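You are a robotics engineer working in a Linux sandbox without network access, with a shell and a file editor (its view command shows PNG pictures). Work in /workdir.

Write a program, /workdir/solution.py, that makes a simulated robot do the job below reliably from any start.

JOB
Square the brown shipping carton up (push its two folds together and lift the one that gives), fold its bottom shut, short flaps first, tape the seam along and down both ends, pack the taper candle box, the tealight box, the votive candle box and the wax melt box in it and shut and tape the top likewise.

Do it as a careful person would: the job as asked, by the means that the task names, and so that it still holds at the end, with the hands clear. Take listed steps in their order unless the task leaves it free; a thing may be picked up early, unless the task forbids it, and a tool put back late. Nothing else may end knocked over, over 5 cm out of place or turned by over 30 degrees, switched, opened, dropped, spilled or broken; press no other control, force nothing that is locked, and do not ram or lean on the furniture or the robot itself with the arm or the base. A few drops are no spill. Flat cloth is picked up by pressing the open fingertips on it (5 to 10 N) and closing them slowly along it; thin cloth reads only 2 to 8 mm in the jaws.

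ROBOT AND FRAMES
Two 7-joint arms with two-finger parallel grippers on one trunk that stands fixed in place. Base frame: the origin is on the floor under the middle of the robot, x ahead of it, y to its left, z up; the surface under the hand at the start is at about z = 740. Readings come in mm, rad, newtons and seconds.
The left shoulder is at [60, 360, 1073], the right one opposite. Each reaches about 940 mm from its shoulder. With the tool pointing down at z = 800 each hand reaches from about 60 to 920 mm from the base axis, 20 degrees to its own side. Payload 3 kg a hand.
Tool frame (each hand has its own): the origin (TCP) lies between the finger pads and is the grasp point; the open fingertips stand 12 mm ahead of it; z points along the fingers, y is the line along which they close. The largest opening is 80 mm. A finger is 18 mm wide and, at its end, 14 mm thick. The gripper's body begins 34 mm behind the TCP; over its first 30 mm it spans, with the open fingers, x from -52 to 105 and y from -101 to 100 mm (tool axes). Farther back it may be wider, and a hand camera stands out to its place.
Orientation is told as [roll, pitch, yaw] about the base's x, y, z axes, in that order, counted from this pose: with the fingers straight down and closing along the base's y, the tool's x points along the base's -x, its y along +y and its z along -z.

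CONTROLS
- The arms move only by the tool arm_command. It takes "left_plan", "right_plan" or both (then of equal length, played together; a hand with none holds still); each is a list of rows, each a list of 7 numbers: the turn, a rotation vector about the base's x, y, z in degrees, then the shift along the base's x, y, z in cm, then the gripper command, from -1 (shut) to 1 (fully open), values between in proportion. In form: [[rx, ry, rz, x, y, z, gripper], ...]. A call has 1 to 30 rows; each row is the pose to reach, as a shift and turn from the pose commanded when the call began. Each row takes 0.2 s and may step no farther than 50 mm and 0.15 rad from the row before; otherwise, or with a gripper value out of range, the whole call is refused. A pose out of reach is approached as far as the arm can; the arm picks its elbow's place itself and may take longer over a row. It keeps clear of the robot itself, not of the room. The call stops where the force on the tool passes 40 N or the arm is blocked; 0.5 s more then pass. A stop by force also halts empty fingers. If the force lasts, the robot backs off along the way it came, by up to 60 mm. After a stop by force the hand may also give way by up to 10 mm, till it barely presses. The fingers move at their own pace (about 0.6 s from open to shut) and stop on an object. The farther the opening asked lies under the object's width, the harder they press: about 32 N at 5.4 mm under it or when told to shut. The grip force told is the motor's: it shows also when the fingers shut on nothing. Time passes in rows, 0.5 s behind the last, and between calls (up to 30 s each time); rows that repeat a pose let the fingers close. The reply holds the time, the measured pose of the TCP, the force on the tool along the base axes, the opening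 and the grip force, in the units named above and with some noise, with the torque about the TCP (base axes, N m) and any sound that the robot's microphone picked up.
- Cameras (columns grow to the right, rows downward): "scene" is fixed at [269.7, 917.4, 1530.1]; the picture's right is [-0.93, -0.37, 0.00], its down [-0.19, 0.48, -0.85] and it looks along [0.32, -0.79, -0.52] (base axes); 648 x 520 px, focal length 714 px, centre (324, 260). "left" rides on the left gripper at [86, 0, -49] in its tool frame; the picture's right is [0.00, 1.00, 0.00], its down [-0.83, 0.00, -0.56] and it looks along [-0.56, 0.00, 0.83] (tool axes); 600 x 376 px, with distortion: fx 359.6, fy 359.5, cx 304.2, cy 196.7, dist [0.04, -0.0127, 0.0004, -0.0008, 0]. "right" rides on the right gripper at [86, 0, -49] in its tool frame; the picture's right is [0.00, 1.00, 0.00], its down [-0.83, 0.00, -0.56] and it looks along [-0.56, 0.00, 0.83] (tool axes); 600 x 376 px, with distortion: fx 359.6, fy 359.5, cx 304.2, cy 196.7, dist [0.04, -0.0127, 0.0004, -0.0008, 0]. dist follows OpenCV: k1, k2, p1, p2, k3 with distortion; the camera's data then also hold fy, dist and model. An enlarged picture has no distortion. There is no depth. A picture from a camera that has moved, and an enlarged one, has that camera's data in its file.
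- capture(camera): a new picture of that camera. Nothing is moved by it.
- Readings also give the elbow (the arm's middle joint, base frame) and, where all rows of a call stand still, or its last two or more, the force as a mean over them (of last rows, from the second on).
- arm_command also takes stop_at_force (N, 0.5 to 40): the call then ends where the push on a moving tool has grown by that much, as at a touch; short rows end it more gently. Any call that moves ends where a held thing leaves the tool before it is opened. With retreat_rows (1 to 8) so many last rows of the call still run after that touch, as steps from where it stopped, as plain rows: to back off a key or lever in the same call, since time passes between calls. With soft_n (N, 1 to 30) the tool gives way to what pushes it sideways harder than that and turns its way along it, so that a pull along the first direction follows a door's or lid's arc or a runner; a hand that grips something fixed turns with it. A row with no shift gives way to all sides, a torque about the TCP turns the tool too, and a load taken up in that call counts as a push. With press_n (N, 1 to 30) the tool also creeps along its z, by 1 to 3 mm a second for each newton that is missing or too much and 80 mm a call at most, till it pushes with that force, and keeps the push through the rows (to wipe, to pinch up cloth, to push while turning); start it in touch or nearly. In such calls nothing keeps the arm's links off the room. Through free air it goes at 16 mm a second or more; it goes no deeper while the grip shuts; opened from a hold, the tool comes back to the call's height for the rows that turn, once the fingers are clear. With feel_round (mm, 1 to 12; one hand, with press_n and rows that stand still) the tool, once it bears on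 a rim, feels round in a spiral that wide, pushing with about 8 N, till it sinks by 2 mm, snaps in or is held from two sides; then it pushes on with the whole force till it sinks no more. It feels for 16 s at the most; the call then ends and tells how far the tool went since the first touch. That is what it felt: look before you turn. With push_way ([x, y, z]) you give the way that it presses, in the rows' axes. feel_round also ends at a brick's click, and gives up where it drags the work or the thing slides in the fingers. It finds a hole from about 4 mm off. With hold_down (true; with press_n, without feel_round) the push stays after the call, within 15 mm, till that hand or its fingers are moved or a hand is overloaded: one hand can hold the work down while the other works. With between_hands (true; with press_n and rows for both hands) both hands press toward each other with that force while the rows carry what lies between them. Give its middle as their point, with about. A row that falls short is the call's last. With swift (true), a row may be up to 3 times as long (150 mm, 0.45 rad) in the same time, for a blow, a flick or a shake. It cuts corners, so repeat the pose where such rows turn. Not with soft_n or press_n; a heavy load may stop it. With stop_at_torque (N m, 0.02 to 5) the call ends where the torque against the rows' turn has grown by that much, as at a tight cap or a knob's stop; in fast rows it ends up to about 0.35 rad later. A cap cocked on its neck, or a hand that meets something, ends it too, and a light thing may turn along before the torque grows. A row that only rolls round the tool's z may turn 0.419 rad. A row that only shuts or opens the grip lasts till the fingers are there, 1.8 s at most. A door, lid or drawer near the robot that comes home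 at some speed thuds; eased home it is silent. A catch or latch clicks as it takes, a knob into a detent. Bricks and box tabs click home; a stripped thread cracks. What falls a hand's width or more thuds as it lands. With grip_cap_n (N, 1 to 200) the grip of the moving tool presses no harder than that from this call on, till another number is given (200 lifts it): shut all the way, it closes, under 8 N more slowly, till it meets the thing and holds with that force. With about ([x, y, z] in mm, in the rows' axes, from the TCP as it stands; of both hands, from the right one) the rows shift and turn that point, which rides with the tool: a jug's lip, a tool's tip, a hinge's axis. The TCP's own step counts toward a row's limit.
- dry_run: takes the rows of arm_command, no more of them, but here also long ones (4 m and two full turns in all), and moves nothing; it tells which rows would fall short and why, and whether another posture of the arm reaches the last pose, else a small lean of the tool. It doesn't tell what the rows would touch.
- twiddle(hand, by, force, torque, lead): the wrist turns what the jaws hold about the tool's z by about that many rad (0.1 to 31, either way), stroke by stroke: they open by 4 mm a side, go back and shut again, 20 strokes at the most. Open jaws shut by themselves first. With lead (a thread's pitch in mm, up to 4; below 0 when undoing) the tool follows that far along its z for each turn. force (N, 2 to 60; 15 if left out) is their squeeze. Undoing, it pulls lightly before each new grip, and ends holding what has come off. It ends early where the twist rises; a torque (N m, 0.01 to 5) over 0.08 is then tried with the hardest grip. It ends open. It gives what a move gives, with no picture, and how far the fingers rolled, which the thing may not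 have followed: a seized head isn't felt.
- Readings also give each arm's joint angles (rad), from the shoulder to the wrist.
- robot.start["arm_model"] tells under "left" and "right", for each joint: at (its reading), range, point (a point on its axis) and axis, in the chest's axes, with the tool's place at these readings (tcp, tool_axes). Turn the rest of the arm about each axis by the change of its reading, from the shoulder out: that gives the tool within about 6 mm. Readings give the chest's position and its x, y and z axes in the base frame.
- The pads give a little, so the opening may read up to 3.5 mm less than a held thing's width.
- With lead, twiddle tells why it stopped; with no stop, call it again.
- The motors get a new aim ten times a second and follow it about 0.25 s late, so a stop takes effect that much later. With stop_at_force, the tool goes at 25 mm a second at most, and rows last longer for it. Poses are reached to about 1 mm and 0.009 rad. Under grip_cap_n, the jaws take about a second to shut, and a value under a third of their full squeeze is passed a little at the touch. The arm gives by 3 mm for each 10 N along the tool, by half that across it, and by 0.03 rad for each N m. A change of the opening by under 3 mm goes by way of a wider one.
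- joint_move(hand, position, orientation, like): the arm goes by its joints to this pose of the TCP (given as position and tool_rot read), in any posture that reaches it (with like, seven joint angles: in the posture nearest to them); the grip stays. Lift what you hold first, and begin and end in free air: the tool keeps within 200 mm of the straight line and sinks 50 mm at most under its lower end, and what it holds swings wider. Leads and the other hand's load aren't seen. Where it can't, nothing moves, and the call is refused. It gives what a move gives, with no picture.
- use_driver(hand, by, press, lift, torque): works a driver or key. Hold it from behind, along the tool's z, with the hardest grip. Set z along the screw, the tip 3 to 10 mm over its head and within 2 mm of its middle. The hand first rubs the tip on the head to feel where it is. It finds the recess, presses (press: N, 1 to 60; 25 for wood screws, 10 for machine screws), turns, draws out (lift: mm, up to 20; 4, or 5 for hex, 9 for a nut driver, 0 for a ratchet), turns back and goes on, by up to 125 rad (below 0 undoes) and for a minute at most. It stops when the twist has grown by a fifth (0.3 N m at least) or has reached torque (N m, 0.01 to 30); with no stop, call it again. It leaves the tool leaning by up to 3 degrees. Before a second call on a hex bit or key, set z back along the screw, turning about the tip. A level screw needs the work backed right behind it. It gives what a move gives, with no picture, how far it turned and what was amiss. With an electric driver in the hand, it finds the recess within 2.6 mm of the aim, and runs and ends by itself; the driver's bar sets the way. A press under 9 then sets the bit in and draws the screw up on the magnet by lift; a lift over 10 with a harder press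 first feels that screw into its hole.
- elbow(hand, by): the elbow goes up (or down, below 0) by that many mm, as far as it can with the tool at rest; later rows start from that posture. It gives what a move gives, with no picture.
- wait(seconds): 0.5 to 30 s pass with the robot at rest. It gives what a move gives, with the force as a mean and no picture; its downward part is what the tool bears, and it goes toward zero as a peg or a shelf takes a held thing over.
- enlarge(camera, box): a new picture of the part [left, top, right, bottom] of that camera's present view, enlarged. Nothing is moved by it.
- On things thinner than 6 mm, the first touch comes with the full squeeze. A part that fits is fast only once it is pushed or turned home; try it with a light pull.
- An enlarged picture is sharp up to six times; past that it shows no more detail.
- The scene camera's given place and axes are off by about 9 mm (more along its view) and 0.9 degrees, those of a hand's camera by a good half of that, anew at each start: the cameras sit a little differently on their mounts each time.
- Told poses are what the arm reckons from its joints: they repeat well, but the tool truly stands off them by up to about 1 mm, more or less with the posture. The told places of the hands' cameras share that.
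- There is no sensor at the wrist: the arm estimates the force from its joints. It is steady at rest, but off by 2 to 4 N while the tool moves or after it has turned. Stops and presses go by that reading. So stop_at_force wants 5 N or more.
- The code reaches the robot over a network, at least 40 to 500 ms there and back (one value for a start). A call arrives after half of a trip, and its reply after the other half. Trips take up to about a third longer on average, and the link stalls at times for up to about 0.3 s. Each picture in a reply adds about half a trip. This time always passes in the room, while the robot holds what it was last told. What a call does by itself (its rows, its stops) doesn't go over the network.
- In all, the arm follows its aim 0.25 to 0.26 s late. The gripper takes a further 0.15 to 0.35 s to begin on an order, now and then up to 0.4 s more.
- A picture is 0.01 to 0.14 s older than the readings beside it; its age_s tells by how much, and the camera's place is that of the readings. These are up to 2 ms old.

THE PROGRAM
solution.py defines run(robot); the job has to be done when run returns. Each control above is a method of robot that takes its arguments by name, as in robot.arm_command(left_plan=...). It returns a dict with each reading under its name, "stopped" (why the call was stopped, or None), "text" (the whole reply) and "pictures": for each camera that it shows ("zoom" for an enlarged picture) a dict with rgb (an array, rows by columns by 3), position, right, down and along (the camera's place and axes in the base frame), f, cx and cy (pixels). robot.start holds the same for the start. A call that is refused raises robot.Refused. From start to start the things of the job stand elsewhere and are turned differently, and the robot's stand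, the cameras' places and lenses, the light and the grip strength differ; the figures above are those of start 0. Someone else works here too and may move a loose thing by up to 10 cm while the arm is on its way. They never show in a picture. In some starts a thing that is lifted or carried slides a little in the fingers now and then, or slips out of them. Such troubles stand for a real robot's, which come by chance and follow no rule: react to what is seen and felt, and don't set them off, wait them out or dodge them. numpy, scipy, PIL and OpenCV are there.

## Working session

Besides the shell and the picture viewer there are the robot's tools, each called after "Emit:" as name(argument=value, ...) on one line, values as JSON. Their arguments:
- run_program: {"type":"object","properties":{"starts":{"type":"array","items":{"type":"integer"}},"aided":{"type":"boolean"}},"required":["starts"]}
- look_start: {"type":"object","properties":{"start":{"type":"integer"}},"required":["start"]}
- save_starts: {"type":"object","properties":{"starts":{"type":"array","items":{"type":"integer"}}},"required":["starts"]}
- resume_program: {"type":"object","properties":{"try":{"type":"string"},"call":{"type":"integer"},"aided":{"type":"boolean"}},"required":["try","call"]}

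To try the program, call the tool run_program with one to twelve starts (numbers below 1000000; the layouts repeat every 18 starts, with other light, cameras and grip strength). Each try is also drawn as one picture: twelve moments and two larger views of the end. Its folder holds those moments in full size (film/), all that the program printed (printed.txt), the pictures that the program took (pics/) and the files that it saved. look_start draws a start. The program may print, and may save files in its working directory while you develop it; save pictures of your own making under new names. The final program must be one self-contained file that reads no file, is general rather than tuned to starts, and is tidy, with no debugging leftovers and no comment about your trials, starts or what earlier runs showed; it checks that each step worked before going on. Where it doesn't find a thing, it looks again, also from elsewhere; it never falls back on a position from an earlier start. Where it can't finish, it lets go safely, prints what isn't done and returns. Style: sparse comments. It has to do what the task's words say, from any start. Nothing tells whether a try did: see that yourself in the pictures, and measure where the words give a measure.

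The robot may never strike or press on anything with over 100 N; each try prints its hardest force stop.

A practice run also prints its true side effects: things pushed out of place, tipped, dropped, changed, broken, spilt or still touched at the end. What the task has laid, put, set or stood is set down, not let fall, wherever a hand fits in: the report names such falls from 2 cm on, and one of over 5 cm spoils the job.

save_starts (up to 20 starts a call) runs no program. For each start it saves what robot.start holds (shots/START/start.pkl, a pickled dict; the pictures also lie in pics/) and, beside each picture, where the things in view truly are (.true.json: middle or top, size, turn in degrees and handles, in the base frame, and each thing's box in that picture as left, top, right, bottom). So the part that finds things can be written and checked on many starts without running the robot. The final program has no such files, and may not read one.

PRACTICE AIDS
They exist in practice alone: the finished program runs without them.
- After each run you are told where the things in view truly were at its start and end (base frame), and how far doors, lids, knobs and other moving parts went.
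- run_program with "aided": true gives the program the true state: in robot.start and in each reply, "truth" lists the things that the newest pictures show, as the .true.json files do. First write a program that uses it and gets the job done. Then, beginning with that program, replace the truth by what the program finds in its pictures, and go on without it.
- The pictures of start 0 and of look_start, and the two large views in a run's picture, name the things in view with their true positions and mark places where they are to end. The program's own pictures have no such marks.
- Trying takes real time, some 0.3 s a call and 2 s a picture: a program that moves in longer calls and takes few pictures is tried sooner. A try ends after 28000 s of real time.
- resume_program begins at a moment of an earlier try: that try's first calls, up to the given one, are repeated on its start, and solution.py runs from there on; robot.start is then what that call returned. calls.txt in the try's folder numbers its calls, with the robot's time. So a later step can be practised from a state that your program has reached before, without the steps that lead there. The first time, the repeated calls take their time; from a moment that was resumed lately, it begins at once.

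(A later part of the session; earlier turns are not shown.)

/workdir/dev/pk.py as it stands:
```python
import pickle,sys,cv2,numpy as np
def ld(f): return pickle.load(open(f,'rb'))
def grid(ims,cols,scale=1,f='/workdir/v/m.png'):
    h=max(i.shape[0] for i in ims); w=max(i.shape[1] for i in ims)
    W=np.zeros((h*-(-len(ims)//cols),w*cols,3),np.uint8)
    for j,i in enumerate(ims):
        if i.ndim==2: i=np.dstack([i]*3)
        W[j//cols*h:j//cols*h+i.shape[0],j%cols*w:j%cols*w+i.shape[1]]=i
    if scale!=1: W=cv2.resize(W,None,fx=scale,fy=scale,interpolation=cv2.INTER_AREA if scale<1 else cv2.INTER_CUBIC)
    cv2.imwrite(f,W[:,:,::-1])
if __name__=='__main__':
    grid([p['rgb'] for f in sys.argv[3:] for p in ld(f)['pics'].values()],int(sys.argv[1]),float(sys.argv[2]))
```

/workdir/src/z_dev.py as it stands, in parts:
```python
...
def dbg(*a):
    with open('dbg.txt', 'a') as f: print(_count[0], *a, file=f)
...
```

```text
truly, at the start (base frame, mm): brown shipping carton middle [545.0, 81.0, 742.0], turned -80.0 degrees; taper candle box middle [408.0, -386.0, 753.0], turned 141.0 degrees; brown shipping carton inside top [501.0, 73.0, 828.0], turned -80.0 degrees; tealight box middle [810.0, -28.0, 757.0], turned 76.0 degrees; votive candle box middle [646.0, -272.0, 761.0], turned 14.0 degrees; wax melt box middle [820.0, -380.0, 754.0], turned -7.0 degrees; brown shipping carton left top flap middle [627.0, 132.0, 749.0], turned to 0.0 degrees (shut 90.0, open 0.0); brown shipping carton right bottom flap middle [492.0, -136.0, 745.0], turned to -0.0 degrees (shut 90.0, open 0.0); brown shipping carton left wall middle [539.0, 116.0, 749.0], turned to 2.0 degrees (shut 90.0, open 0.0); brown shipping carton back bottom flap middle [482.0, -102.0, 752.0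], turned to 0.0 degrees (shut 90.0, open 0.0); brown shipping carton front top flap middle [637.0, 98.0, 742.0], turned to 0.0 degrees (shut 90.0, open 0.0); brown shipping carton left bottom flap middle [450.0, 100.0, 749.0], turned to 0.0 degrees (shut 90.0, open 0.0); red tape gun middle [767.0, 278.0, 769.0], turned -99.0 degrees; brown shipping carton back wall middle [575.0, -86.0, 752.0], turned to 178.0 degrees (shut 90.0, open 0.0); brown shipping carton front bottom flap middle [452.0, 65.0, 742.0], turned to 0.0 degrees (shut 90.0, open 0.0); brown shipping carton back top flap middle [667.0, -70.0, 752.0], turned to 0.0 degrees (shut 90.0, open 0.0)
truly, at the end (base frame, mm): brown shipping carton middle [454.0, 111.0, 792.0], turned 21.0 degrees; taper candle box middle [514.0, 42.0, 760.0], turned -112.0 degrees; tealight box middle [522.0, 63.0, 791.0], turned 68.0 degrees; votive candle box middle [646.0, -272.0, 761.0], turned 14.0 degrees; wax melt box middle [820.0, -380.0, 754.0], turned -7.0 degrees; brown shipping carton back top flap middle [518.0, -51.0, 886.0], turned to -1.5 degrees (shut 90.0, open 0.0); brown shipping carton left top flap middle [372.0, -14.0, 882.0], turned to 0.0 degrees (shut 90.0, open 0.0); brown shipping carton back wall middle [518.0, -50.0, 792.0], turned to 90.6 degrees (shut 90.0, open 0.0); brown shipping carton front top flap middle [454.0, 111.0, 886.0], turned to 0.7 degrees (shut 90.0, open 0.0); brown shipping carton right top flap middle [599.0, 75.0, 882.0], turned to 0.1 degrees (shut 90.0, open 0.0); brown shipping carton left wall middle [372.0, -14.0, 792.0], turned to 89.4 degrees (shut 90.0, open 0.0)
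truly, parts that move: brown shipping carton left top flap turns from 90 (shut) to 0 (open) degrees: 0 at the start, 0 to 0 on the way, 0 at the end; brown shipping carton right bottom flap turns from 90 (shut) to 0 (open) degrees: -0 at the start, -0 to 120.2 on the way, 89.8 at the end; brown shipping carton left wall turns from 90 (shut) to 0 (open) degrees: 2 at the start, 2 to 135 on the way, 89.4 at the end; brown shipping carton back bottom flap turns from 90 (shut) to 0 (open) degrees: 0 at the start, -3.1 to 90.3 on the way, 90 at the end; brown shipping carton front top flap turns from 90 (shut) to 0 (open) degrees: 0 at the start, -0.2 to 1.2 on the way, 0.7 at the end; brown shipping carton left bottom flap turns from 90 (shut) to 0 (open) degrees: 0 at the start, 0 to 122.2 on the way, 89.8 at the end; brown shipping carton back wall turns from 90 (shut) to 0 (open) degrees: 178 at the start, 45 to 178 on the way, 90.6 at the end; brown shipping carton front bottom flap turns from 90 (shut) to 0 (open) degrees: 0 at the start, -1.5 to 90.3 on the way, 90 at the end
Packing the votive candle box: stopped in row 8 (right hand): the arm was blocked; the commanded pose is now the measured one.
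Packing the votive candle box: stopped in row 8 (right hand): the arm was blocked; the commanded pose is now the measured one.
Packing the votive candle box: stopped in row 8 (right hand): the arm was blocked; the commanded pose is now the measured one.
Packing the votive candle box: stopped in row 8 (right hand): the arm was blocked; the commanded pose is now the measured one.
Not done: packing the votive candle box; packing the wax melt box; folding and taping the top; putting the tape gun back; taking the hands away.

start 116: the program ran to its end; ended at 1193 s after 580 calls; force stops 0; side effects: none; picture: runs/066_start116/film.png
truly, at the start (base frame, mm): brown shipping carton middle [486.0, 33.0, 742.0], turned -67.0 degrees; taper candle box middle [462.0, -467.0, 753.0], turned -57.0 degrees; brown shipping carton inside top [445.0, 15.0, 828.0], turned -67.0 degrees; tealight box middle [813.0, -171.0, 757.0], turned 144.0 degrees; votive candle box middle [635.0, -348.0, 761.0], turned -5.0 degrees; wax melt box middle [822.0, -453.0, 754.0], turned -132.0 degrees; brown shipping carton back bottom flap middle [466.0, -160.0, 752.0], turned to 0.0 degrees (shut 90.0, open 0.0); brown shipping carton back wall middle [552.0, -124.0, 752.0], turned to 178.0 degrees (shut 90.0, open 0.0); brown shipping carton left bottom flap middle [389.0, 30.0, 749.0], turned to 0.0 degrees (shut 90.0, open 0.0); brown shipping carton left wall middle [472.0, 65.0, 749.0], turned to 2.0 degrees (shut 90.0, open 0.0); brown shipping carton front bottom flap middle [399.0, -4.0, 742.0], turned to 0.0 degrees (shut 90.0, open 0.0); brown shipping carton left top flap middle [555.0, 100.0, 749.0], turned to 0.0 degrees (shut 90.0, open 0.0); brown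 shipping carton front top flap middle [572.0, 69.0, 742.0], turned to 0.0 degrees (shut 90.0, open 0.0); brown shipping carton back top flap middle [638.0, -87.0, 752.0], turned to 0.0 degrees (shut 90.0, open 0.0)
truly, at the end (base frame, mm): brown shipping carton middle [465.0, 109.0, 792.0], turned 19.0 degrees; brown shipping carton back top flap middle [511.0, -14.0, 843.0], turned to 90.3 degrees (shut 90.0, open 0.0); brown shipping carton back wall middle [525.0, -55.0, 792.0], turned to 90.8 degrees (shut 90.0, open 0.0); brown shipping carton left top flap middle [421.0, 1.0, 839.0], turned to 90.0 degrees (shut 90.0, open 0.0); brown shipping carton right top flap middle [570.0, 53.0, 839.0], turned to 90.0 degrees (shut 90.0, open 0.0); brown shipping carton left wall middle [380.0, -13.0, 792.0], turned to 89.2 degrees (shut 90.0, open 0.0); brown shipping carton front top flap middle [480.0, 68.0, 843.0], turned to 90.2 degrees (shut 90.0, open 0.0)
truly, parts that move: brown shipping carton back bottom flap turns from 90 (shut) to 0 (open) degrees: 0 at the start, -3 to 90.3 on the way, 90 at the end; brown shipping carton back wall turns from 90 (shut) to 0 (open) degrees: 178 at the start, 47.2 to 178 on the way, 90.8 at the end; brown shipping carton left bottom flap turns from 90 (shut) to 0 (open) degrees: 0 at the start, 0 to 120.9 on the way, 89.7 at the end; brown shipping carton left wall turns from 90 (shut) to 0 (open) degrees: 2 at the start, 2 to 132.8 on the way, 89.2 at the end; brown shipping carton front bottom flap turns from 90 (shut) to 0 (open) degrees: 0 at the start, -1.5 to 90.3 on the way, 90 at the end; brown shipping carton left top flap turns from 90 (shut) to 0 (open) degrees: 0 at the start, 0 to 103.5 on the way, 90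 at the end; brown shipping carton front top flap turns from 90 (shut) to 0 (open) degrees: 0 at the start, -0.4 to 90.3 on the way, 90.2 at the end; brown shipping carton back top flap turns from 90 (shut) to 0 (open) degrees: 0 at the start, -1.8 to 90.3 on the way, 90.3 at the end

start 117: the program ran to its end; ended at 1140 s after 598 calls; force stops 0; side effects: none; picture: runs/066_start117/film.png
truly, at the start (base frame, mm): brown shipping carton middle [551.0, 148.0, 742.0], turned -115.0 degrees; taper candle box middle [416.0, -375.0, 753.0], turned 156.0 degrees; brown shipping carton inside top [510.0, 167.0, 828.0], turned -115.0 degrees; tealight box middle [773.0, -202.0, 757.0], turned -138.0 degrees; votive candle box middle [443.0, -263.0, 761.0], turned 17.0 degrees; wax melt box middle [724.0, -349.0, 754.0], turned -179.0 degrees; brown shipping carton left wall middle [565.0, 180.0, 749.0], turned to 2.0 degrees (shut 90.0, open 0.0); brown shipping carton left bottom flap middle [484.0, 218.0, 749.0], turned to 0.0 degrees (shut 90.0, open 0.0); brown shipping carton left top flap middle [647.0, 142.0, 749.0], turned to 0.0 degrees (shut 90.0, open 0.0); brown shipping carton front bottom flap middle [466.0, 188.0, 742.0], turned to 0.0 degrees (shut 90.0, open 0.0); red tape gun middle [771.0, 255.0, 769.0], turned -82.0 degrees; brown shipping carton front top flap middle [636.0, 109.0, 742.0], turned to 0.0 degrees (shut 90.0, open 0.0); brown shipping carton right top flap middle [546.0, -76.0, 745.0], turned to -0.0 degrees (shut 90.0, open 0.0); brown shipping carton back top flap middle [564.0, -46.0, 752.0], turned to 0.0 degrees (shut 90.0, open 0.0); brown shipping carton back wall middle [479.0, -6.0, 752.0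], turned to 178.0 degrees (shut 90.0, open 0.0); brown shipping carton back bottom flap middle [394.0, 34.0, 752.0], turned to 0.0 degrees (shut 90.0, open 0.0)
truly, at the end (base frame, mm): brown shipping carton middle [468.0, 117.0, 792.0], turned 20.0 degrees; brown shipping carton back top flap middle [515.0, -4.0, 843.0], turned to 90.3 degrees (shut 90.0, open 0.0); brown shipping carton back wall middle [530.0, -45.0, 792.0], turned to 90.7 degrees (shut 90.0, open 0.0); brown shipping carton left top flap middle [425.0, 9.0, 839.0], turned to 90.0 degrees (shut 90.0, open 0.0); brown shipping carton right top flap middle [573.0, 63.0, 839.0], turned to 90.0 degrees (shut 90.0, open 0.0); brown shipping carton left wall middle [385.0, -6.0, 792.0], turned to 89.3 degrees (shut 90.0, open 0.0)
truly, parts that move: brown shipping carton left wall turns from 90 (shut) to 0 (open) degrees: 2 at the start, 2 to 133.3 on the way, 89.3 at the end; brown shipping carton left bottom flap turns from 90 (shut) to 0 (open) degrees: 0 at the start, 0 to 120.4 on the way, 89.7 at the end; brown shipping carton left top flap turns from 90 (shut) to 0 (open) degrees: 0 at the start, 0 to 103.8 on the way, 90 at the end; brown shipping carton front bottom flap turns from 90 (shut) to 0 (open) degrees: 0 at the start, -1.5 to 90.3 on the way, 90 at the end; brown shipping carton front top flap turns from 90 (shut) to 0 (open) degrees: 0 at the start, -0.4 to 90.3 on the way, 90.2 at the end; brown shipping carton right top flap turns from 90 (shut) to 0 (open) degrees: -0 at the start, -0 to 110 on the way, 90 at the end; brown shipping carton back top flap turns from 90 (shut) to 0 (open) degrees: 0 at the start, -1.9 to 90.3 on the way, 90.3 at the end; brown shipping carton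 back wall turns from 90 (shut) to 0 (open) degrees: 178 at the start, 46.7 to 178 on the way, 90.7 at the end

start 118: the program ran to its end; ended at 1427 s after 682 calls; force stops 0; side effects: none; picture: runs/066_start118/film.png
truly, at the start (base frame, mm): brown shipping carton middle [504.0, 92.0, 742.0], turned -90.0 degrees; taper candle box middle [544.0, -382.0, 753.0], turned 136.0 degrees; brown shipping carton inside top [460.0, 92.0, 829.0], turned -90.0 degrees; tealight box middle [792.0, -183.0, 757.0], turned 134.0 degrees; votive candle box middle [824.0, -326.0, 761.0], turned 159.0 degrees; wax melt box middle [617.0, -507.0, 754.0], turned -165.0 degrees; brown shipping carton left top flap middle [594.0, 128.0, 749.0], turned to 0.0 degrees (shut 90.0, open 0.0); brown shipping carton left wall middle [504.0, 127.0, 749.0], turned to 2.0 degrees (shut 90.0, open 0.0); brown shipping carton front top flap middle [598.0, 92.0, 742.0], turned to -0.0 degrees (shut 90.0, open 0.0); brown shipping carton left bottom flap middle [414.0, 127.0, 749.0], turned to 0.0 degrees (shut 90.0, open 0.0); brown shipping carton front bottom flap middle [410.0, 92.0, 742.0], turned to -0.0 degrees (shut 90.0, open 0.0); red tape gun middle [754.0, 171.0, 769.0], turned -80.0 degrees; brown shipping carton back top flap middle [598.0, -77.0, 752.0], turned to 0.0 degrees (shut 90.0, open 0.0); brown shipping carton back wall middle [505.0, -78.0, 752.0], turned to 178.0 degrees (shut 90.0, open 0.0); brown shipping carton right top flap middle [595.0, -113.0, 745.0], turned to -0.0 degrees (shut 90.0, open 0.0); brown shipping carton right wall middle [505.0, -113.0, 745.0], turned to 2.0 degrees (shut 90.0, open 0.0)
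truly, at the end (base frame, mm): brown shipping carton middle [462.0, 114.0, 792.0], turned 19.0 degrees; brown shipping carton back top flap middle [507.0, -8.0, 843.0], turned to 90.3 degrees (shut 90.0, open 0.0); brown shipping carton back wall middle [521.0, -49.0, 792.0], turned to 90.7 degrees (shut 90.0, open 0.0); brown shipping carton left top flap middle [417.0, 7.0, 839.0], turned to 90.0 degrees (shut 90.0, open 0.0); brown shipping carton right top flap middle [566.0, 59.0, 839.0], turned to 90.0 degrees (shut 90.0, open 0.0); brown shipping carton left wall middle [377.0, -8.0, 792.0], turned to 89.3 degrees (shut 90.0, open 0.0); brown shipping carton front top flap middle [476.0, 74.0, 843.0], turned to 90.2 degrees (shut 90.0, open 0.0)
truly, parts that move: brown shipping carton left top flap turns from 90 (shut) to 0 (open) degrees: 0 at the start, 0 to 103.8 on the way, 90 at the end; brown shipping carton left wall turns from 90 (shut) to 0 (open) degrees: 2 at the start, 2 to 133 on the way, 89.3 at the end; brown shipping carton front top flap turns from 90 (shut) to 0 (open) degrees: -0 at the start, -0 to 90.3 on the way, 90.2 at the end; brown shipping carton left bottom flap turns from 90 (shut) to 0 (open) degrees: 0 at the start, 0 to 121.4 on the way, 89.7 at the end; brown shipping carton front bottom flap turns from 90 (shut) to 0 (open) degrees: -0 at the start, -1.5 to 90.3 on the way, 90 at the end; brown shipping carton back top flap turns from 90 (shut) to 0 (open) degrees: 0 at the start, -2.2 to 90.3 on the way, 90.3 at the end; brown shipping carton back wall turns from 90 (shut) to 0 (open) degrees: 178 at the start, 47 to 178 on the way, 90.7 at the end; brown shipping carton right top flap turns from 90 (shut) to 0 (open)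 degrees: -0 at the start, -0 to 110 on the way, 90 at the end
Packing the wax melt box: stopped in row 4 (right hand): the held thing left the tool; the commanded pose is now the measured one.
Packing the wax melt box: stopped in row 1 (right hand): the held thing left the tool; the commanded pose is now the measured one.

start 119: the program ran to its end; ended at 1526 s after 675 calls; force stops 0; side effects: none; picture: runs/066_start119/film.png
truly, at the start (base frame, mm): brown shipping carton middle [621.0, 10.0, 742.0], turned -77.0 degrees; taper candle box middle [574.0, -413.0, 753.0], turned -168.0 degrees; brown shipping carton inside top [578.0, -1.0, 828.0], turned -77.0 degrees; tealight box middle [901.0, -147.0, 757.0], turned 48.0 degrees; votive candle box middle [819.0, -364.0, 761.0], turned 9.0 degrees; wax melt box middle [744.0, -523.0, 754.0], turned -63.0 degrees; brown shipping carton left bottom flap middle [525.0, 23.0, 749.0], turned to 0.0 degrees (shut 90.0, open 0.0); brown shipping carton left wall middle [613.0, 44.0, 749.0], turned to 2.0 degrees (shut 90.0, open 0.0); brown shipping carton front bottom flap middle [530.0, -12.0, 742.0], turned to 0.0 degrees (shut 90.0, open 0.0); brown shipping carton left top flap middle [700.0, 65.0, 749.0], turned to 0.0 degrees (shut 90.0, open 0.0); brown shipping carton front top flap middle [712.0, 32.0, 742.0], turned to 0.0 degrees (shut 90.0, open 0.0); brown shipping carton right bottom flap middle [581.0, -211.0, 745.0], turned to -0.0 degrees (shut 90.0, open 0.0); brown shipping carton back bottom flap middle [569.0, -177.0, 752.0], turned to 0.0 degrees (shut 90.0, open 0.0); brown shipping carton right wall middle [669.0, -190.0, 745.0], turned to 2.0 degrees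 (shut 90.0, open 0.0); brown shipping carton back wall middle [661.0, -155.0, 752.0], turned to 178.0 degrees (shut 90.0, open 0.0)
truly, at the end (base frame, mm): brown shipping carton middle [494.0, 144.0, 792.0], turned 21.0 degrees; brown shipping carton back top flap middle [544.0, 23.0, 843.0], turned to 90.3 degrees (shut 90.0, open 0.0); brown shipping carton back wall middle [559.0, -17.0, 792.0], turned to 90.8 degrees (shut 90.0, open 0.0); brown shipping carton left top flap middle [453.0, 35.0, 839.0], turned to 90.0 degrees (shut 90.0, open 0.0); brown shipping carton front top flap middle [510.0, 104.0, 843.0], turned to 90.2 degrees (shut 90.0, open 0.0)
truly, parts that move: brown shipping carton left bottom flap turns from 90 (shut) to 0 (open) degrees: 0 at the start, 0 to 120.6 on the way, 89.7 at the end; brown shipping carton left wall turns from 90 (shut) to 0 (open) degrees: 2 at the start, 2 to 135 on the way, 89.2 at the end; brown shipping carton front bottom flap turns from 90 (shut) to 0 (open) degrees: 0 at the start, -1.5 to 90.3 on the way, 90 at the end; brown shipping carton left top flap turns from 90 (shut) to 0 (open) degrees: 0 at the start, 0 to 103.8 on the way, 90 at the end; brown shipping carton front top flap turns from 90 (shut) to 0 (open) degrees: 0 at the start, -0.5 to 90.3 on the way, 90.2 at the end; brown shipping carton right bottom flap turns from 90 (shut) to 0 (open) degrees: -0 at the start, -0 to 122 on the way, 89.7 at the end; brown shipping carton back bottom flap turns from 90 (shut) to 0 (open) degrees: 0 at the start, -3.1 to 90.3 on the way, 90 at the end; brown shipping carton right wall turns from 90 (shut) to 0 (open) degrees: 2 at the start, 2 to 90.5 on the way, 89.2 at the end
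Folding and taping the top: stopped in row 30 (left hand): the held thing left the tool; the commanded pose is now the measured one.

start 120: the program ran to its end; ended at 1187 s after 635 calls; force stops 2, the hardest at 40 N; side effects: none; picture: runs/066_start120/film.png
truly, at the start (base frame, mm): brown shipping carton middle [510.0, 182.0, 742.0], turned 89.0 degrees; taper candle box middle [591.0, -30.0, 753.0], turned 26.0 degrees; brown shipping carton inside top [554.0, 181.0, 829.0], turned 89.0 degrees; tealight box middle [769.0, -303.0, 757.0], turned -178.0 degrees; votive candle box middle [535.0, -224.0, 761.0], turned 67.0 degrees; wax melt box middle [824.0, -206.0, 754.0], turned -116.0 degrees; red tape gun middle [754.0, 271.0, 769.0], turned -80.0 degrees; brown shipping carton front bottom flap middle [604.0, 180.0, 742.0], turned to -0.0 degrees (shut 90.0, open 0.0); brown shipping carton left bottom flap middle [599.0, 145.0, 749.0], turned to 0.0 degrees (shut 90.0, open 0.0); brown shipping carton back bottom flap middle [606.0, 350.0, 752.0], turned to 0.0 degrees (shut 90.0, open 0.0); brown shipping carton right bottom flap middle [603.0, 385.0, 745.0], turned to -0.0 degrees (shut 90.0, open 0.0); brown shipping carton left wall middle [509.0, 147.0, 749.0], turned to 2.0 degrees (shut 90.0, open 0.0); brown shipping carton back wall middle [513.0, 352.0, 752.0], turned to 178.0 degrees (shut 90.0, open 0.0); brown shipping carton right wall middle [513.0, 387.0, 745.0], turned to 2.0 degrees (shut 90.0, open 0.0); brown shipping carton left top flap middle [419.0, 148.0, 749.0], turned to 0.0 degrees (shut 90.0, open 0.0); brown shipping carton front top flap middle [416.0, 183.0, 742.0], turned to -0.0 degrees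 (shut 90.0, open 0.0)
truly, at the end (base frame, mm): brown shipping carton middle [461.0, 111.0, 792.0], turned 20.0 degrees; brown shipping carton back top flap middle [508.0, -10.0, 843.0], turned to 90.3 degrees (shut 90.0, open 0.0); brown shipping carton back wall middle [523.0, -51.0, 792.0], turned to 90.7 degrees (shut 90.0, open 0.0); brown shipping carton left top flap middle [418.0, 4.0, 839.0], turned to 90.0 degrees (shut 90.0, open 0.0); brown shipping carton right top flap middle [566.0, 57.0, 839.0], turned to 90.0 degrees (shut 90.0, open 0.0); brown shipping carton left wall middle [378.0, -12.0, 792.0], turned to 89.3 degrees (shut 90.0, open 0.0); brown shipping carton front top flap middle [476.0, 71.0, 843.0], turned to 90.2 degrees (shut 90.0, open 0.0)
truly, parts that move: brown shipping carton front bottom flap turns from 90 (shut) to 0 (open) degrees: -0 at the start, -1.5 to 90.3 on the way, 90 at the end; brown shipping carton left bottom flap turns from 90 (shut) to 0 (open) degrees: 0 at the start, 0 to 121.2 on the way, 89.7 at the end; brown shipping carton back bottom flap turns from 90 (shut) to 0 (open) degrees: 0 at the start, -2.8 to 90.3 on the way, 90 at the end; brown shipping carton right bottom flap turns from 90 (shut) to 0 (open) degrees: -0 at the start, -0 to 121.4 on the way, 89.7 at the end; brown shipping carton left wall turns from 90 (shut) to 0 (open) degrees: 2 at the start, 2 to 133.8 on the way, 89.3 at the end; brown shipping carton back wall turns from 90 (shut) to 0 (open) degrees: 178 at the start, 46.2 to 178 on the way, 90.7 at the end; brown shipping carton right wall turns from 90 (shut) to 0 (open) degrees: 2 at the start, 2 to 133.8 on the way, 89.3 at the end; brown shipping carton left top flap turns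 from 90 (shut) to 0 (open) degrees: 0 at the start, 0 to 103.8 on the way, 90 at the end
Bringing the boxes within reach: stopped in row 17 (right hand): the force on the tool passed its limit at 40 N (the readings are from after the stop); the commanded pose is now the measured one.
Bringing the boxes within reach: stopped in row 7 (right hand): the force on the tool passed its limit at 40 N (the readings are from after the stop); the commanded pose is now the measured one.

start 121: the program ran to its end; ended at 1356 s after 699 calls; force stops 0; side effects: none; picture: runs/066_start121/film.png
truly, at the start (base frame, mm): brown shipping carton middle [630.0, 55.0, 742.0], turned -90.0 degrees; taper candle box middle [682.0, -387.0, 753.0], turned -109.0 degrees; brown shipping carton inside top [585.0, 55.0, 828.0], turned -90.0 degrees; tealight box middle [867.0, -99.0, 757.0], turned 54.0 degrees; votive candle box middle [907.0, -242.0, 761.0], turned 7.0 degrees; wax melt box middle [516.0, -333.0, 754.0], turned 159.0 degrees; brown shipping carton left bottom flap middle [540.0, 90.0, 749.0], turned to 0.0 degrees (shut 90.0, open 0.0); brown shipping carton left wall middle [630.0, 90.0, 749.0], turned to 2.0 degrees (shut 90.0, open 0.0); brown shipping carton front bottom flap middle [536.0, 55.0, 742.0], turned to 0.0 degrees (shut 90.0, open 0.0); brown shipping carton left top flap middle [720.0, 90.0, 749.0], turned to 0.0 degrees (shut 90.0, open 0.0); brown shipping carton front top flap middle [724.0, 55.0, 742.0], turned to 0.0 degrees (shut 90.0, open 0.0); brown shipping carton right bottom flap middle [540.0, -150.0, 745.0], turned to -0.0 degrees (shut 90.0, open 0.0); brown shipping carton right wall middle [630.0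, -150.0, 745.0], turned to 2.0 degrees (shut 90.0, open 0.0); brown shipping carton back bottom flap middle [536.0, -115.0, 752.0], turned to 0.0 degrees (shut 90.0, open 0.0); brown shipping carton back wall middle [630.0, -115.0, 752.0], turned to 178.0 degrees (shut 90.0, open 0.0); brown shipping carton right top flap middle [720.0, -150.0, 745.0], turned to -0.0 degrees (shut 90.0, open 0.0)
truly, at the end (base frame, mm): brown shipping carton middle [494.0, 145.0, 792.0], turned 23.0 degrees; brown shipping carton back top flap middle [546.0, 25.0, 843.0], turned to 90.3 degrees (shut 90.0, open 0.0); brown shipping carton back wall middle [563.0, -15.0, 792.0], turned to 90.8 degrees (shut 90.0, open 0.0); brown shipping carton left top flap middle [456.0, 35.0, 839.0], turned to 90.0 degrees (shut 90.0, open 0.0); brown shipping carton front top flap middle [511.0, 105.0, 843.0], turned to 90.2 degrees (shut 90.0, open 0.0); brown shipping carton left wall middle [416.0, 18.0, 792.0], turned to 89.2 degrees (shut 90.0, open 0.0)
truly, parts that move: brown shipping carton left bottom flap turns from 90 (shut) to 0 (open) degrees: 0 at the start, 0 to 120.3 on the way, 89.7 at the end; brown shipping carton left wall turns from 90 (shut) to 0 (open) degrees: 2 at the start, 2 to 135 on the way, 89.2 at the end; brown shipping carton front bottom flap turns from 90 (shut) to 0 (open) degrees: 0 at the start, -1.5 to 90.3 on the way, 90 at the end; brown shipping carton left top flap turns from 90 (shut) to 0 (open) degrees: 0 at the start, 0 to 103.8 on the way, 90 at the end; brown shipping carton front top flap turns from 90 (shut) to 0 (open) degrees: 0 at the start, -0.6 to 90.3 on the way, 90.2 at the end; brown shipping carton right bottom flap turns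 from 90 (shut) to 0 (open) degrees: -0 at the start, -0 to 122 on the way, 89.7 at the end; brown shipping carton right wall turns from 90 (shut) to 0 (open) degrees: 2 at the start, 2 to 89.9 on the way, 89.2 at the end; brown shipping carton back bottom flap turns from 90 (shut) to 0 (open) degrees: 0 at the start, -3 to 90.3 on the way, 90 at the end

start 122: the program ran to its end; ended at 1208 s after 640 calls; force stops 0; side effects: none; picture: runs/066_start122/film.png
truly, at the start (base frame, mm): brown shipping carton middle [592.0, 82.0, 742.0], turned -82.0 degrees; taper candle box middle [506.0, -334.0, 753.0], turned -123.0 degrees; brown shipping carton inside top [548.0, 76.0, 828.0], turned -82.0 degrees; tealight box middle [885.0, -47.0, 757.0], turned -78.0 degrees; votive candle box middle [652.0, -313.0, 761.0], turned 19.0 degrees; wax melt box middle [739.0, -420.0, 754.0], turned -95.0 degrees; brown shipping carton left top flap middle [676.0, 128.0, 749.0], turned to 0.0 degrees (shut 90.0, open 0.0); brown shipping carton left wall middle [587.0, 116.0, 749.0], turned to 2.0 degrees (shut 90.0, open 0.0); brown shipping carton front top flap middle [685.0, 94.0, 742.0], turned to 0.0 degrees (shut 90.0, open 0.0); brown shipping carton left bottom flap middle [498.0, 104.0, 749.0], turned to 0.0 degrees (shut 90.0, open 0.0); red tape gun middle [841.0, 295.0, 769.0], turned -72.0 degrees; brown shipping carton right wall middle [619.0, -122.0, 745.0], turned to 2.0 degrees (shut 90.0, open 0.0); brown shipping carton right bottom flap middle [530.0, -134.0, 745.0], turned to -0.0 degrees (shut 90.0, open 0.0); brown shipping carton front bottom flap middle [499.0, 69.0, 742.0], turned to 0.0 degrees (shut 90.0, open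 0.0); brown shipping carton back wall middle [615.0, -87.0, 752.0], turned to 178.0 degrees (shut 90.0, open 0.0); brown shipping carton back bottom flap middle [522.0, -99.0, 752.0], turned to 0.0 degrees (shut 90.0, open 0.0)
truly, at the end (base frame, mm): brown shipping carton middle [467.0, 117.0, 792.0], turned 22.0 degrees; brown shipping carton back top flap middle [518.0, -3.0, 843.0], turned to 90.3 degrees (shut 90.0, open 0.0); brown shipping carton back wall middle [534.0, -43.0, 792.0], turned to 90.8 degrees (shut 90.0, open 0.0); brown shipping carton left top flap middle [427.0, 8.0, 839.0], turned to 90.0 degrees (shut 90.0, open 0.0); brown shipping carton left wall middle [388.0, -9.0, 792.0], turned to 89.2 degrees (shut 90.0, open 0.0); brown shipping carton right top flap middle [574.0, 67.0, 839.0], turned to 90.0 degrees (shut 90.0, open 0.0)
truly, parts that move: brown shipping carton left top flap turns from 90 (shut) to 0 (open) degrees: 0 at the start, 0 to 103.8 on the way, 90 at the end; brown shipping carton left wall turns from 90 (shut) to 0 (open) degrees: 2 at the start, 2 to 132.4 on the way, 89.2 at the end; brown shipping carton front top flap turns from 90 (shut) to 0 (open) degrees: 0 at the start, -0.6 to 90.3 on the way, 90.2 at the end; brown shipping carton left bottom flap turns from 90 (shut) to 0 (open) degrees: 0 at the start, 0 to 120.3 on the way, 89.7 at the end; brown shipping carton right wall turns from 90 (shut) to 0 (open) degrees: 2 at the start, 2 to 89.9 on the way, 89.2 at the end; brown shipping carton right bottom flap turns from 90 (shut) to 0 (open) degrees: -0 at the start, -0 to 121.3 on the way, 89.8 at the end; brown shipping carton front bottom flap turns from 90 (shut) to 0 (open) degrees: 0 at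 the start, -1.5 to 90.3 on the way, 90 at the end; brown shipping carton back wall turns from 90 (shut) to 0 (open) degrees: 178 at the start, 47.6 to 178 on the way, 90.8 at the end
Packing the tealight box: stopped in row 5 (right hand): the held thing left the tool; the commanded pose is now the measured one.

start 123: the program ran to its end; ended at 1135 s after 571 calls; force stops 0; side effects: none; picture: runs/066_start123/film.png
truly, at the start (base frame, mm): brown shipping carton middle [519.0, 181.0, 742.0], turned -92.0 degrees; taper candle box middle [547.0, -219.0, 753.0], turned 85.0 degrees; brown shipping carton inside top [474.0, 183.0, 829.0], turned -92.0 degrees; tealight box middle [726.0, -78.0, 757.0], turned -58.0 degrees; votive candle box middle [752.0, -270.0, 761.0], turned 164.0 degrees; wax melt box middle [757.0, -395.0, 754.0], turned 167.0 degrees; brown shipping carton left wall middle [520.0, 216.0, 749.0], turned to 2.0 degrees (shut 90.0, open 0.0); brown shipping carton left top flap middle [610.0, 213.0, 749.0], turned to 0.0 degrees (shut 90.0, open 0.0); brown shipping carton front top flap middle [612.0, 177.0, 742.0], turned to -0.0 degrees (shut 90.0, open 0.0); brown shipping carton left bottom flap middle [430.0, 220.0, 749.0], turned to 0.0 degrees (shut 90.0, open 0.0); brown shipping carton front bottom flap middle [425.0, 185.0, 742.0], turned to -0.0 degrees (shut 90.0, open 0.0); red tape gun middle [725.0, 325.0, 769.0], turned -75.0 degrees; brown shipping carton back wall middle [512.0, 11.0, 752.0], turned to 178.0 degrees (shut 90.0, open 0.0); brown shipping carton back top flap middle [606.0, 8.0, 752.0], turned to 0.0 degrees (shut 90.0, open 0.0); brown shipping carton back bottom flap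 middle [418.0, 15.0, 752.0], turned to 0.0 degrees (shut 90.0, open 0.0); brown shipping carton right top flap middle [601.0, -27.0, 745.0], turned to -0.0 degrees (shut 90.0, open 0.0)
truly, at the end (base frame, mm): brown shipping carton middle [463.0, 109.0, 792.0], turned 23.0 degrees; brown shipping carton back top flap middle [515.0, -11.0, 843.0], turned to 90.3 degrees (shut 90.0, open 0.0); brown shipping carton back wall middle [531.0, -50.0, 792.0], turned to 90.6 degrees (shut 90.0, open 0.0); brown shipping carton left top flap middle [424.0, -1.0, 839.0], turned to 90.0 degrees (shut 90.0, open 0.0); brown shipping carton right top flap middle [570.0, 59.0, 839.0], turned to 90.0 degrees (shut 90.0, open 0.0); red tape gun middle [726.0, 326.0, 769.0], turned -75.0 degrees; brown shipping carton front top flap middle [480.0, 69.0, 843.0], turned to 90.2 degrees (shut 90.0, open 0.0)
truly, parts that move: brown shipping carton left wall turns from 90 (shut) to 0 (open) degrees: 2 at the start, 2 to 135 on the way, 89.4 at the end; brown shipping carton left top flap turns from 90 (shut) to 0 (open) degrees: 0 at the start, 0 to 103.6 on the way, 90 at the end; brown shipping carton front top flap turns from 90 (shut) to 0 (open) degrees: -0 at the start, -0.5 to 90.3 on the way, 90.2 at the end; brown shipping carton left bottom flap turns from 90 (shut) to 0 (open) degrees: 0 at the start, 0 to 120.2 on the way, 89.7 at the end; brown shipping carton front bottom flap turns from 90 (shut) to 0 (open) degrees: -0 at the start, -1.5 to 90.3 on the way, 90 at the end; brown shipping carton back wall turns from 90 (shut) to 0 (open) degrees: 178 at the start, 45 to 178 on the way, 90.6 at the end; brown shipping carton back top flap turns from 90 (shut)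 to 0 (open) degrees: 0 at the start, -2.3 to 90.3 on the way, 90.3 at the end; brown shipping carton back bottom flap turns from 90 (shut) to 0 (open) degrees: 0 at the start, -2.9 to 90.3 on the way, 90 at the end
```

```bash
cd /workdir; cp -r src dev/src066; grep -A9 -m1 '== packing the votive' runs/066_start115/dbg.txt | cut -c1-300; n=$(grep -m1 FAILED runs/066_start115/dbg.txt | cut -d' ' -f1); ./lg 066 115 $((n-6)) $((n+2)) r; echo; for s in 113 118 119 120 121 122; do echo == $s; grep -e FAILED -e '!!' -e fit_fallen -e 'hang\|tip_gun\|== draw' -e 'taped False' runs/066_start$s/dbg.txt | grep -v 'heard: \(rip\|snap\)[a-z, ]*$' | sed 's/; the commanded pose is now the measured one//; s/Failed(.*) \[/[/' | cut -c1-170; done
```

```text
398 == packing the votive candle box t 741
406 C 102.7 [486.  30.  21.  91.  -1.  -0.   0.  -0.] 0.74 164
410 found votive candle box [ 647.  -272.6 -166.2]
411 !! the right forearm leant on something, up to 26 N stopped in row 8 (right hand): the arm was blocked; the commanded pose is now the measured one
411 FAILED Failed('stopped in row 8 (right hand): the arm was blocked; the commanded pose is now the measured one') ['pack:1688', 'travel:309']
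412 !! the right forearm leant on something, up to 16 N
418 == packing the votive candle box t 773
429 C 102.7 [486.  30.  21.  91.  -1.  -0.   0.  -0.] 0.75 169
433 found votive candle box [ 646.6 -272.8 -166.1]
434 !! the right forearm leant on something, up to 28 N stopped in row 8 (right hand): the arm was blocked; the commanded pose is now the measured one
405 r [655 -88 1139] [0 -0.06 2.54] [1.9 -0.4 3.2] [-0.34 0.51 1 1.44 -0.37 1.45 -1.88] [265 -360 1327] 51.1
406 r [656 -87 1138] [0 -0.07 2.53] [1.7 0 3.3] [-0.4 0.57 1.1 1.42 -0.44 1.48 -1.84] [275 -370 1319] 51.1
408 r [564 -337 1003] [-0 0 0.66] [-1.2 -2.6 -0.2] [-0.89 -0.08 0.93 2.31 0.07 0.88 -0.67] [127 -338 1392] 51.1
411 r [616 -279 849] [-0 0.01 0.24] [-1 -1.7 -2.3] [-0.59 0.53 0.73 2.14 -0.57 0.68 0.3] [268 -433 1314] 68.2
412 r [616 -280 1020] [-0 0.01 0.24] [-1.2 -0.9 -2] [-0.82 0.18 0.99 2.08 -0.18 0.98 0.04] [178 -385 1376] 68.2
413 r [615 -280 1079] [-0 0.01 0.24] [-1.2 -0.1 -0.2] [-0.84 0.07 1 2 -0.07 1.12 -0.04] [156 -363 1385] 68.2

== 113
23 == draw t 56
225 FAILED ['shut:1175', 'tape:1362', 'roll:1343']
== 118
303 !! left SHORT: row 1 (row 1: joint 5, 6 at its end ; short by 10.0 mm and 0.0 rad)
427 !! heard: thud stopped in row 4 (right hand): the held thing left the tool
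427 FAILED ['pack:1696', '<genexpr>:1696', 'lower_in:1672', 'travel:309']
466 !! heard: thud
467 !! stopped in row 1 (right hand): the held thing left the tool
467 FAILED ['pack:1696', '<genexpr>:1696', 'lower_in:1672', 'travel:309']
== 119
23 == draw t 66
556 !! heard: thud stopped in row 30 (left hand): the held thing left the tool
556 FAILED ['shut:1175', 'tape:1376', 'return_gun:1307']
610 fit_fallen_gun [835.1  62.6 -88.9 768.9  -0.7   0.4] 0.84
610 == hang_gun t 1373
648 fit_fallen_gun [559.8 455.  -99.6 769.7   0.1   0.2] 0.83
== 120
24 == draw t 60
35 !! stopped in row 17 (right hand): the force on the tool passed its limit at 40 N (the readings are from after the stop); the commanded pose is now the m
35 FAILED ['gather:1642', 'within_reach:1632', 'draw:1618']
46 == draw t 95
56 !! stopped in row 7 (right hand): the force on the tool passed its limit at 40 N (the readings are from after the stop); the commanded pose is now the me
56 FAILED ['gather:1642', 'within_reach:1632', 'draw:1618']
67 == draw t 127
== 121
26 == draw t 73
439 == draw t 874
== 122
22 == draw t 58
380 !! stopped in row 5 (right hand): the held thing left the tool
380 FAILED ['pack:1696', '<genexpr>:1696', 'lower_in:1672', 'travel:302', 'rise:318']
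```

```bash
cd /workdir; sed -n 2,20p runs/066_start120/dbg.txt | grep -v -e FAILED -e '!!' | cut -c1-160; grep -E '^(34|35|55|56|7[5-9]) r' runs/066_start120/log.txt; echo; ./lg 066 113 186 210 l; python3 - <<'EOF'
import glob,re,ast
def log(d):
    o={}
    for l in open(d+'/log.txt'):
        n,h,rest=l.split(' ',2); o[int(n),h]=[ast.literal_eval(x) for x in re.findall(r'\[[^\]]*\]',rest)]
    return o
def at(o,n,h):
    while (n,h) not in o: n-=1
    return o[n,h]
for d in sorted(glob.glob('/workdir/runs/066_start*'))[:6]:
    o=log(d); ns=sorted({int(l.split()[0]) for l in open(d+'/dbg.txt') if ' C ' in l})
    print(d[-3:],*[round(10*at(o,n,'r')[3][2]) for n in ns],'|',*[round(10*at(o,n,'l')[3][2]) for n in ns])
EOF
python3 dev/pk.py 2 0.8 $(ls runs/066_start120/look_0[2-8]*_{find,confirm}.pkl | sort | head -6)
```

```text
19 survey 340 -536 [-0.1 -5.7 -7.4 -0.1 -0.5  0.2] [-4.3  3.1  5.1 -0.1  0.3 -0.1] [ 590.  -30. -154.] [ 769. -304. -178.] [ 534. -224. -113.] [ 824. -207. -116
19 == bringing the boxes within reach t 23
24 found taper candle box [ 590.8  -29.8 -154.2]
24 == draw t 60
34 press 11 9.3
40 == bringing the boxes within reach t 88
46 found taper candle box [ 634.9 -100.4 -151.3]
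46 == draw t 95
55 press 11 8.4
61 == bringing the boxes within reach t 121
67 found taper candle box [ 660.6 -116.6 -150.8]
67 == draw t 127
76 press 11 8.3
82 found taper candle box [ 680.7 -135.5 -150.9]
82 == squaring the carton t 152
34 r [591.0, -29.0, 778.0] [0.0, 0.0, -1.01] [-1.4, -2.2, 11.8] [0.63, 0.69, -0.08, 1.9, 0.09, 0.56, 1.51] [276.0, -209.0, 1265.0] 10.5
35 r [642.0, -98.0, 778.0] [0.0, 0.0, -1.01] [1.1, -1.3, 2.7] [0.51, 0.71, -0.09, 1.84, 0.1, 0.59, 1.37] [298.0, -236.0, 1258.0] 10.1
55 r [635.0, -100.0, 778.0] [0.0, 0.0, -1.15] [-3.8, -2.2, 14.9] [0.65, 0.71, -0.23, 1.87, 0.27, 0.59, 1.4] [285.0, -213.0, 1259.0] 10.5
56 r [656.0, -120.0, 778.0] [-0.0, 0.0, -1.15] [0.7, -0.5, 2.6] [0.6, 0.74, -0.23, 1.82, 0.27, 0.62, 1.36] [295.0, -221.0, 1252.0] 10.1
75 r [661.0, -116.0, 778.0] [0.0, 0.0, -1.18] [0.1, 0.2, 8.2] [0.76, 0.79, -0.4, 1.78, 0.46, 0.67, 1.28] [283.0, -191.0, 1241.0] 10.5
76 r [661.0, -116.0, 778.0] [0.0, 0.0, -1.18] [-0.7, -0.3, 10.3] [0.76, 0.79, -0.4, 1.78, 0.46, 0.67, 1.28] [283.0, -191.0, 1241.0] 10.8
77 r [681.0, -134.0, 778.0] [0.0, 0.0, -1.18] [-0.4, 1.9, 9.8] [0.72, 0.82, -0.4, 1.72, 0.46, 0.69, 1.25] [295.0, -199.0, 1233.0] 10.1
78 r [680.0, -136.0, 823.0] [0.0, 0.0, -1.18] [1.6, 0.6, 2.5] [0.74, 0.73, -0.44, 1.76, 0.42, 0.75, 1.27] [280.0, -206.0, 1259.0] 10.1
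79 r [680.0, -136.0, 980.0] [0.0, 0.0, -1.18] [2.0, 0.2, 0.8] [0.82, 0.48, -0.55, 1.72, 0.29, 1.02, 1.36] [234.0, -236.0, 1320.0] 10.1

187 l [365 176 1223] [0 -0.08 -0.61] [-5 1 -3.6] [0.13 -0.72 0.28 2.33 0.21 1.45 -0.28] [-92 357 1362] 79.6
188 l [364 176 1223] [0 -0.08 -0.61] [-5.5 1.3 -3.8] [0.13 -0.72 0.28 2.33 0.21 1.45 -0.28] [-92 357 1362] 79.6
189 l [365 176 1223] [0 -0.08 -0.61] [-5.8 1 -3.7] [0.13 -0.72 0.28 2.33 0.21 1.45 -0.28] [-92 357 1362] 79.6
191 l [364 176 1223] [0 -0.08 -0.61] [-5.5 1.4 -4.4] [0.13 -0.72 0.28 2.33 0.21 1.45 -0.28] [-92 357 1362] 79.6
192 l [774 199 1005] [0 0 0.38] [-2.3 1.2 -3.4] [0.03 0.66 0.27 1.3 -0.18 1.21 0.69] [317 330 1273] 79.6
193 l [773 200 1004] [0 0 0.38] [-2.3 1.3 -2.7] [0.03 0.66 0.27 1.3 -0.18 1.2 0.69] [316 330 1273] 79.6
195 l [832 306 840] [0 0.48 1.74] [5.1 -1.2 -1.6] [-0.17 1 0.23 1.2 0.35 0.93 1.49] [368 393 1177] 39.6
196 l [831 306 839] [0 0.48 1.74] [5.4 -1.5 -1.6] [-0.17 1 0.23 1.2 0.35 0.93 1.49] [368 393 1177] 39.6
197 l [831 307 839] [0 0.48 1.74] [5.3 -1.5 -1.6] [-0.17 1 0.23 1.2 0.35 0.93 1.49] [368 393 1177] 39.6
199 l [832 306 769] [0 0.48 1.74] [6.7 -2.2 -1.5] [-0.15 1.14 0.22 1.13 0.36 0.87 1.45] [380 391 1133] 39.6
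201 l [831 306 769] [0 0.47 1.74] [5.9 -2.3 -1.4] [-0.15 1.14 0.22 1.13 0.35 0.87 1.45] [380 391 1133] 21.9
203 l [831 306 799] [0 0.47 1.74] [5.7 -1.5 -7.8] [-0.16 1.07 0.22 1.17 0.36 0.89 1.46] [375 391 1154] 21.9
206 l [782 206 1177] [-0.91 -0.27 0.12] [-1.9 1.4 -7.8] [-0.59 0.5 0.83 1.52 0.6 0.91 -0.21] [260 421 1324] 21.9
207 l [350 -8 1197] [-0.02 -1.09 -1.18] [-7.4 2.1 -6.4] [-1.79 0.67 2.85 2.71 1.01 -0.01 -1.19] [54 495 1370] 21.9
210 l [344 -11 1128] [-0 -1.1 -1.2] [-8.7 2.9 -4.3] [-1.22 0.77 2.36 2.81 0.89 -0.4 -1.28] [176 507 1341] 21.9
112 2 1 0 -1 0 0 0 3 3 4 4 3 3 4 5 4 4 8 | 1 1 2 0 3 2 2 2 2 2 0 0 0 0 2 0 0 1
113 1 -1 -1 -2 -2 -1 -2 -1 1 1 3 4 4 4 4 5 4 5 12 | 1 0 3 2 4 3 3 2 0 2 -3 1 1 1 1 0 -1 -1 0
114 1 0 -1 -1 0 0 0 2 2 3 5 4 5 4 5 4 4 9 | 2 2 1 2 2 1 1 2 3 -2 0 0 0 0 3 0 0 1
115 1 0 -1 -1 -1 -1 -1 2 2 2 11 11 11 11 11 | 1 0 1 3 0 2 2 2 1 0 4 0 1 3 2
116 1 0 -1 -1 -1 -1 -1 2 2 2 4 4 4 4 6 6 6 7 | 1 0 4 2 3 2 2 2 2 -3 4 3 3 3 1 -1 -1 0
117 1 0 -1 -1 0 -1 0 2 2 3 10 10 4 4 5 5 5 10 | 2 3 0 1 2 2 2 2 2 -2 0 0 0 0 2 -1 -1 0
```

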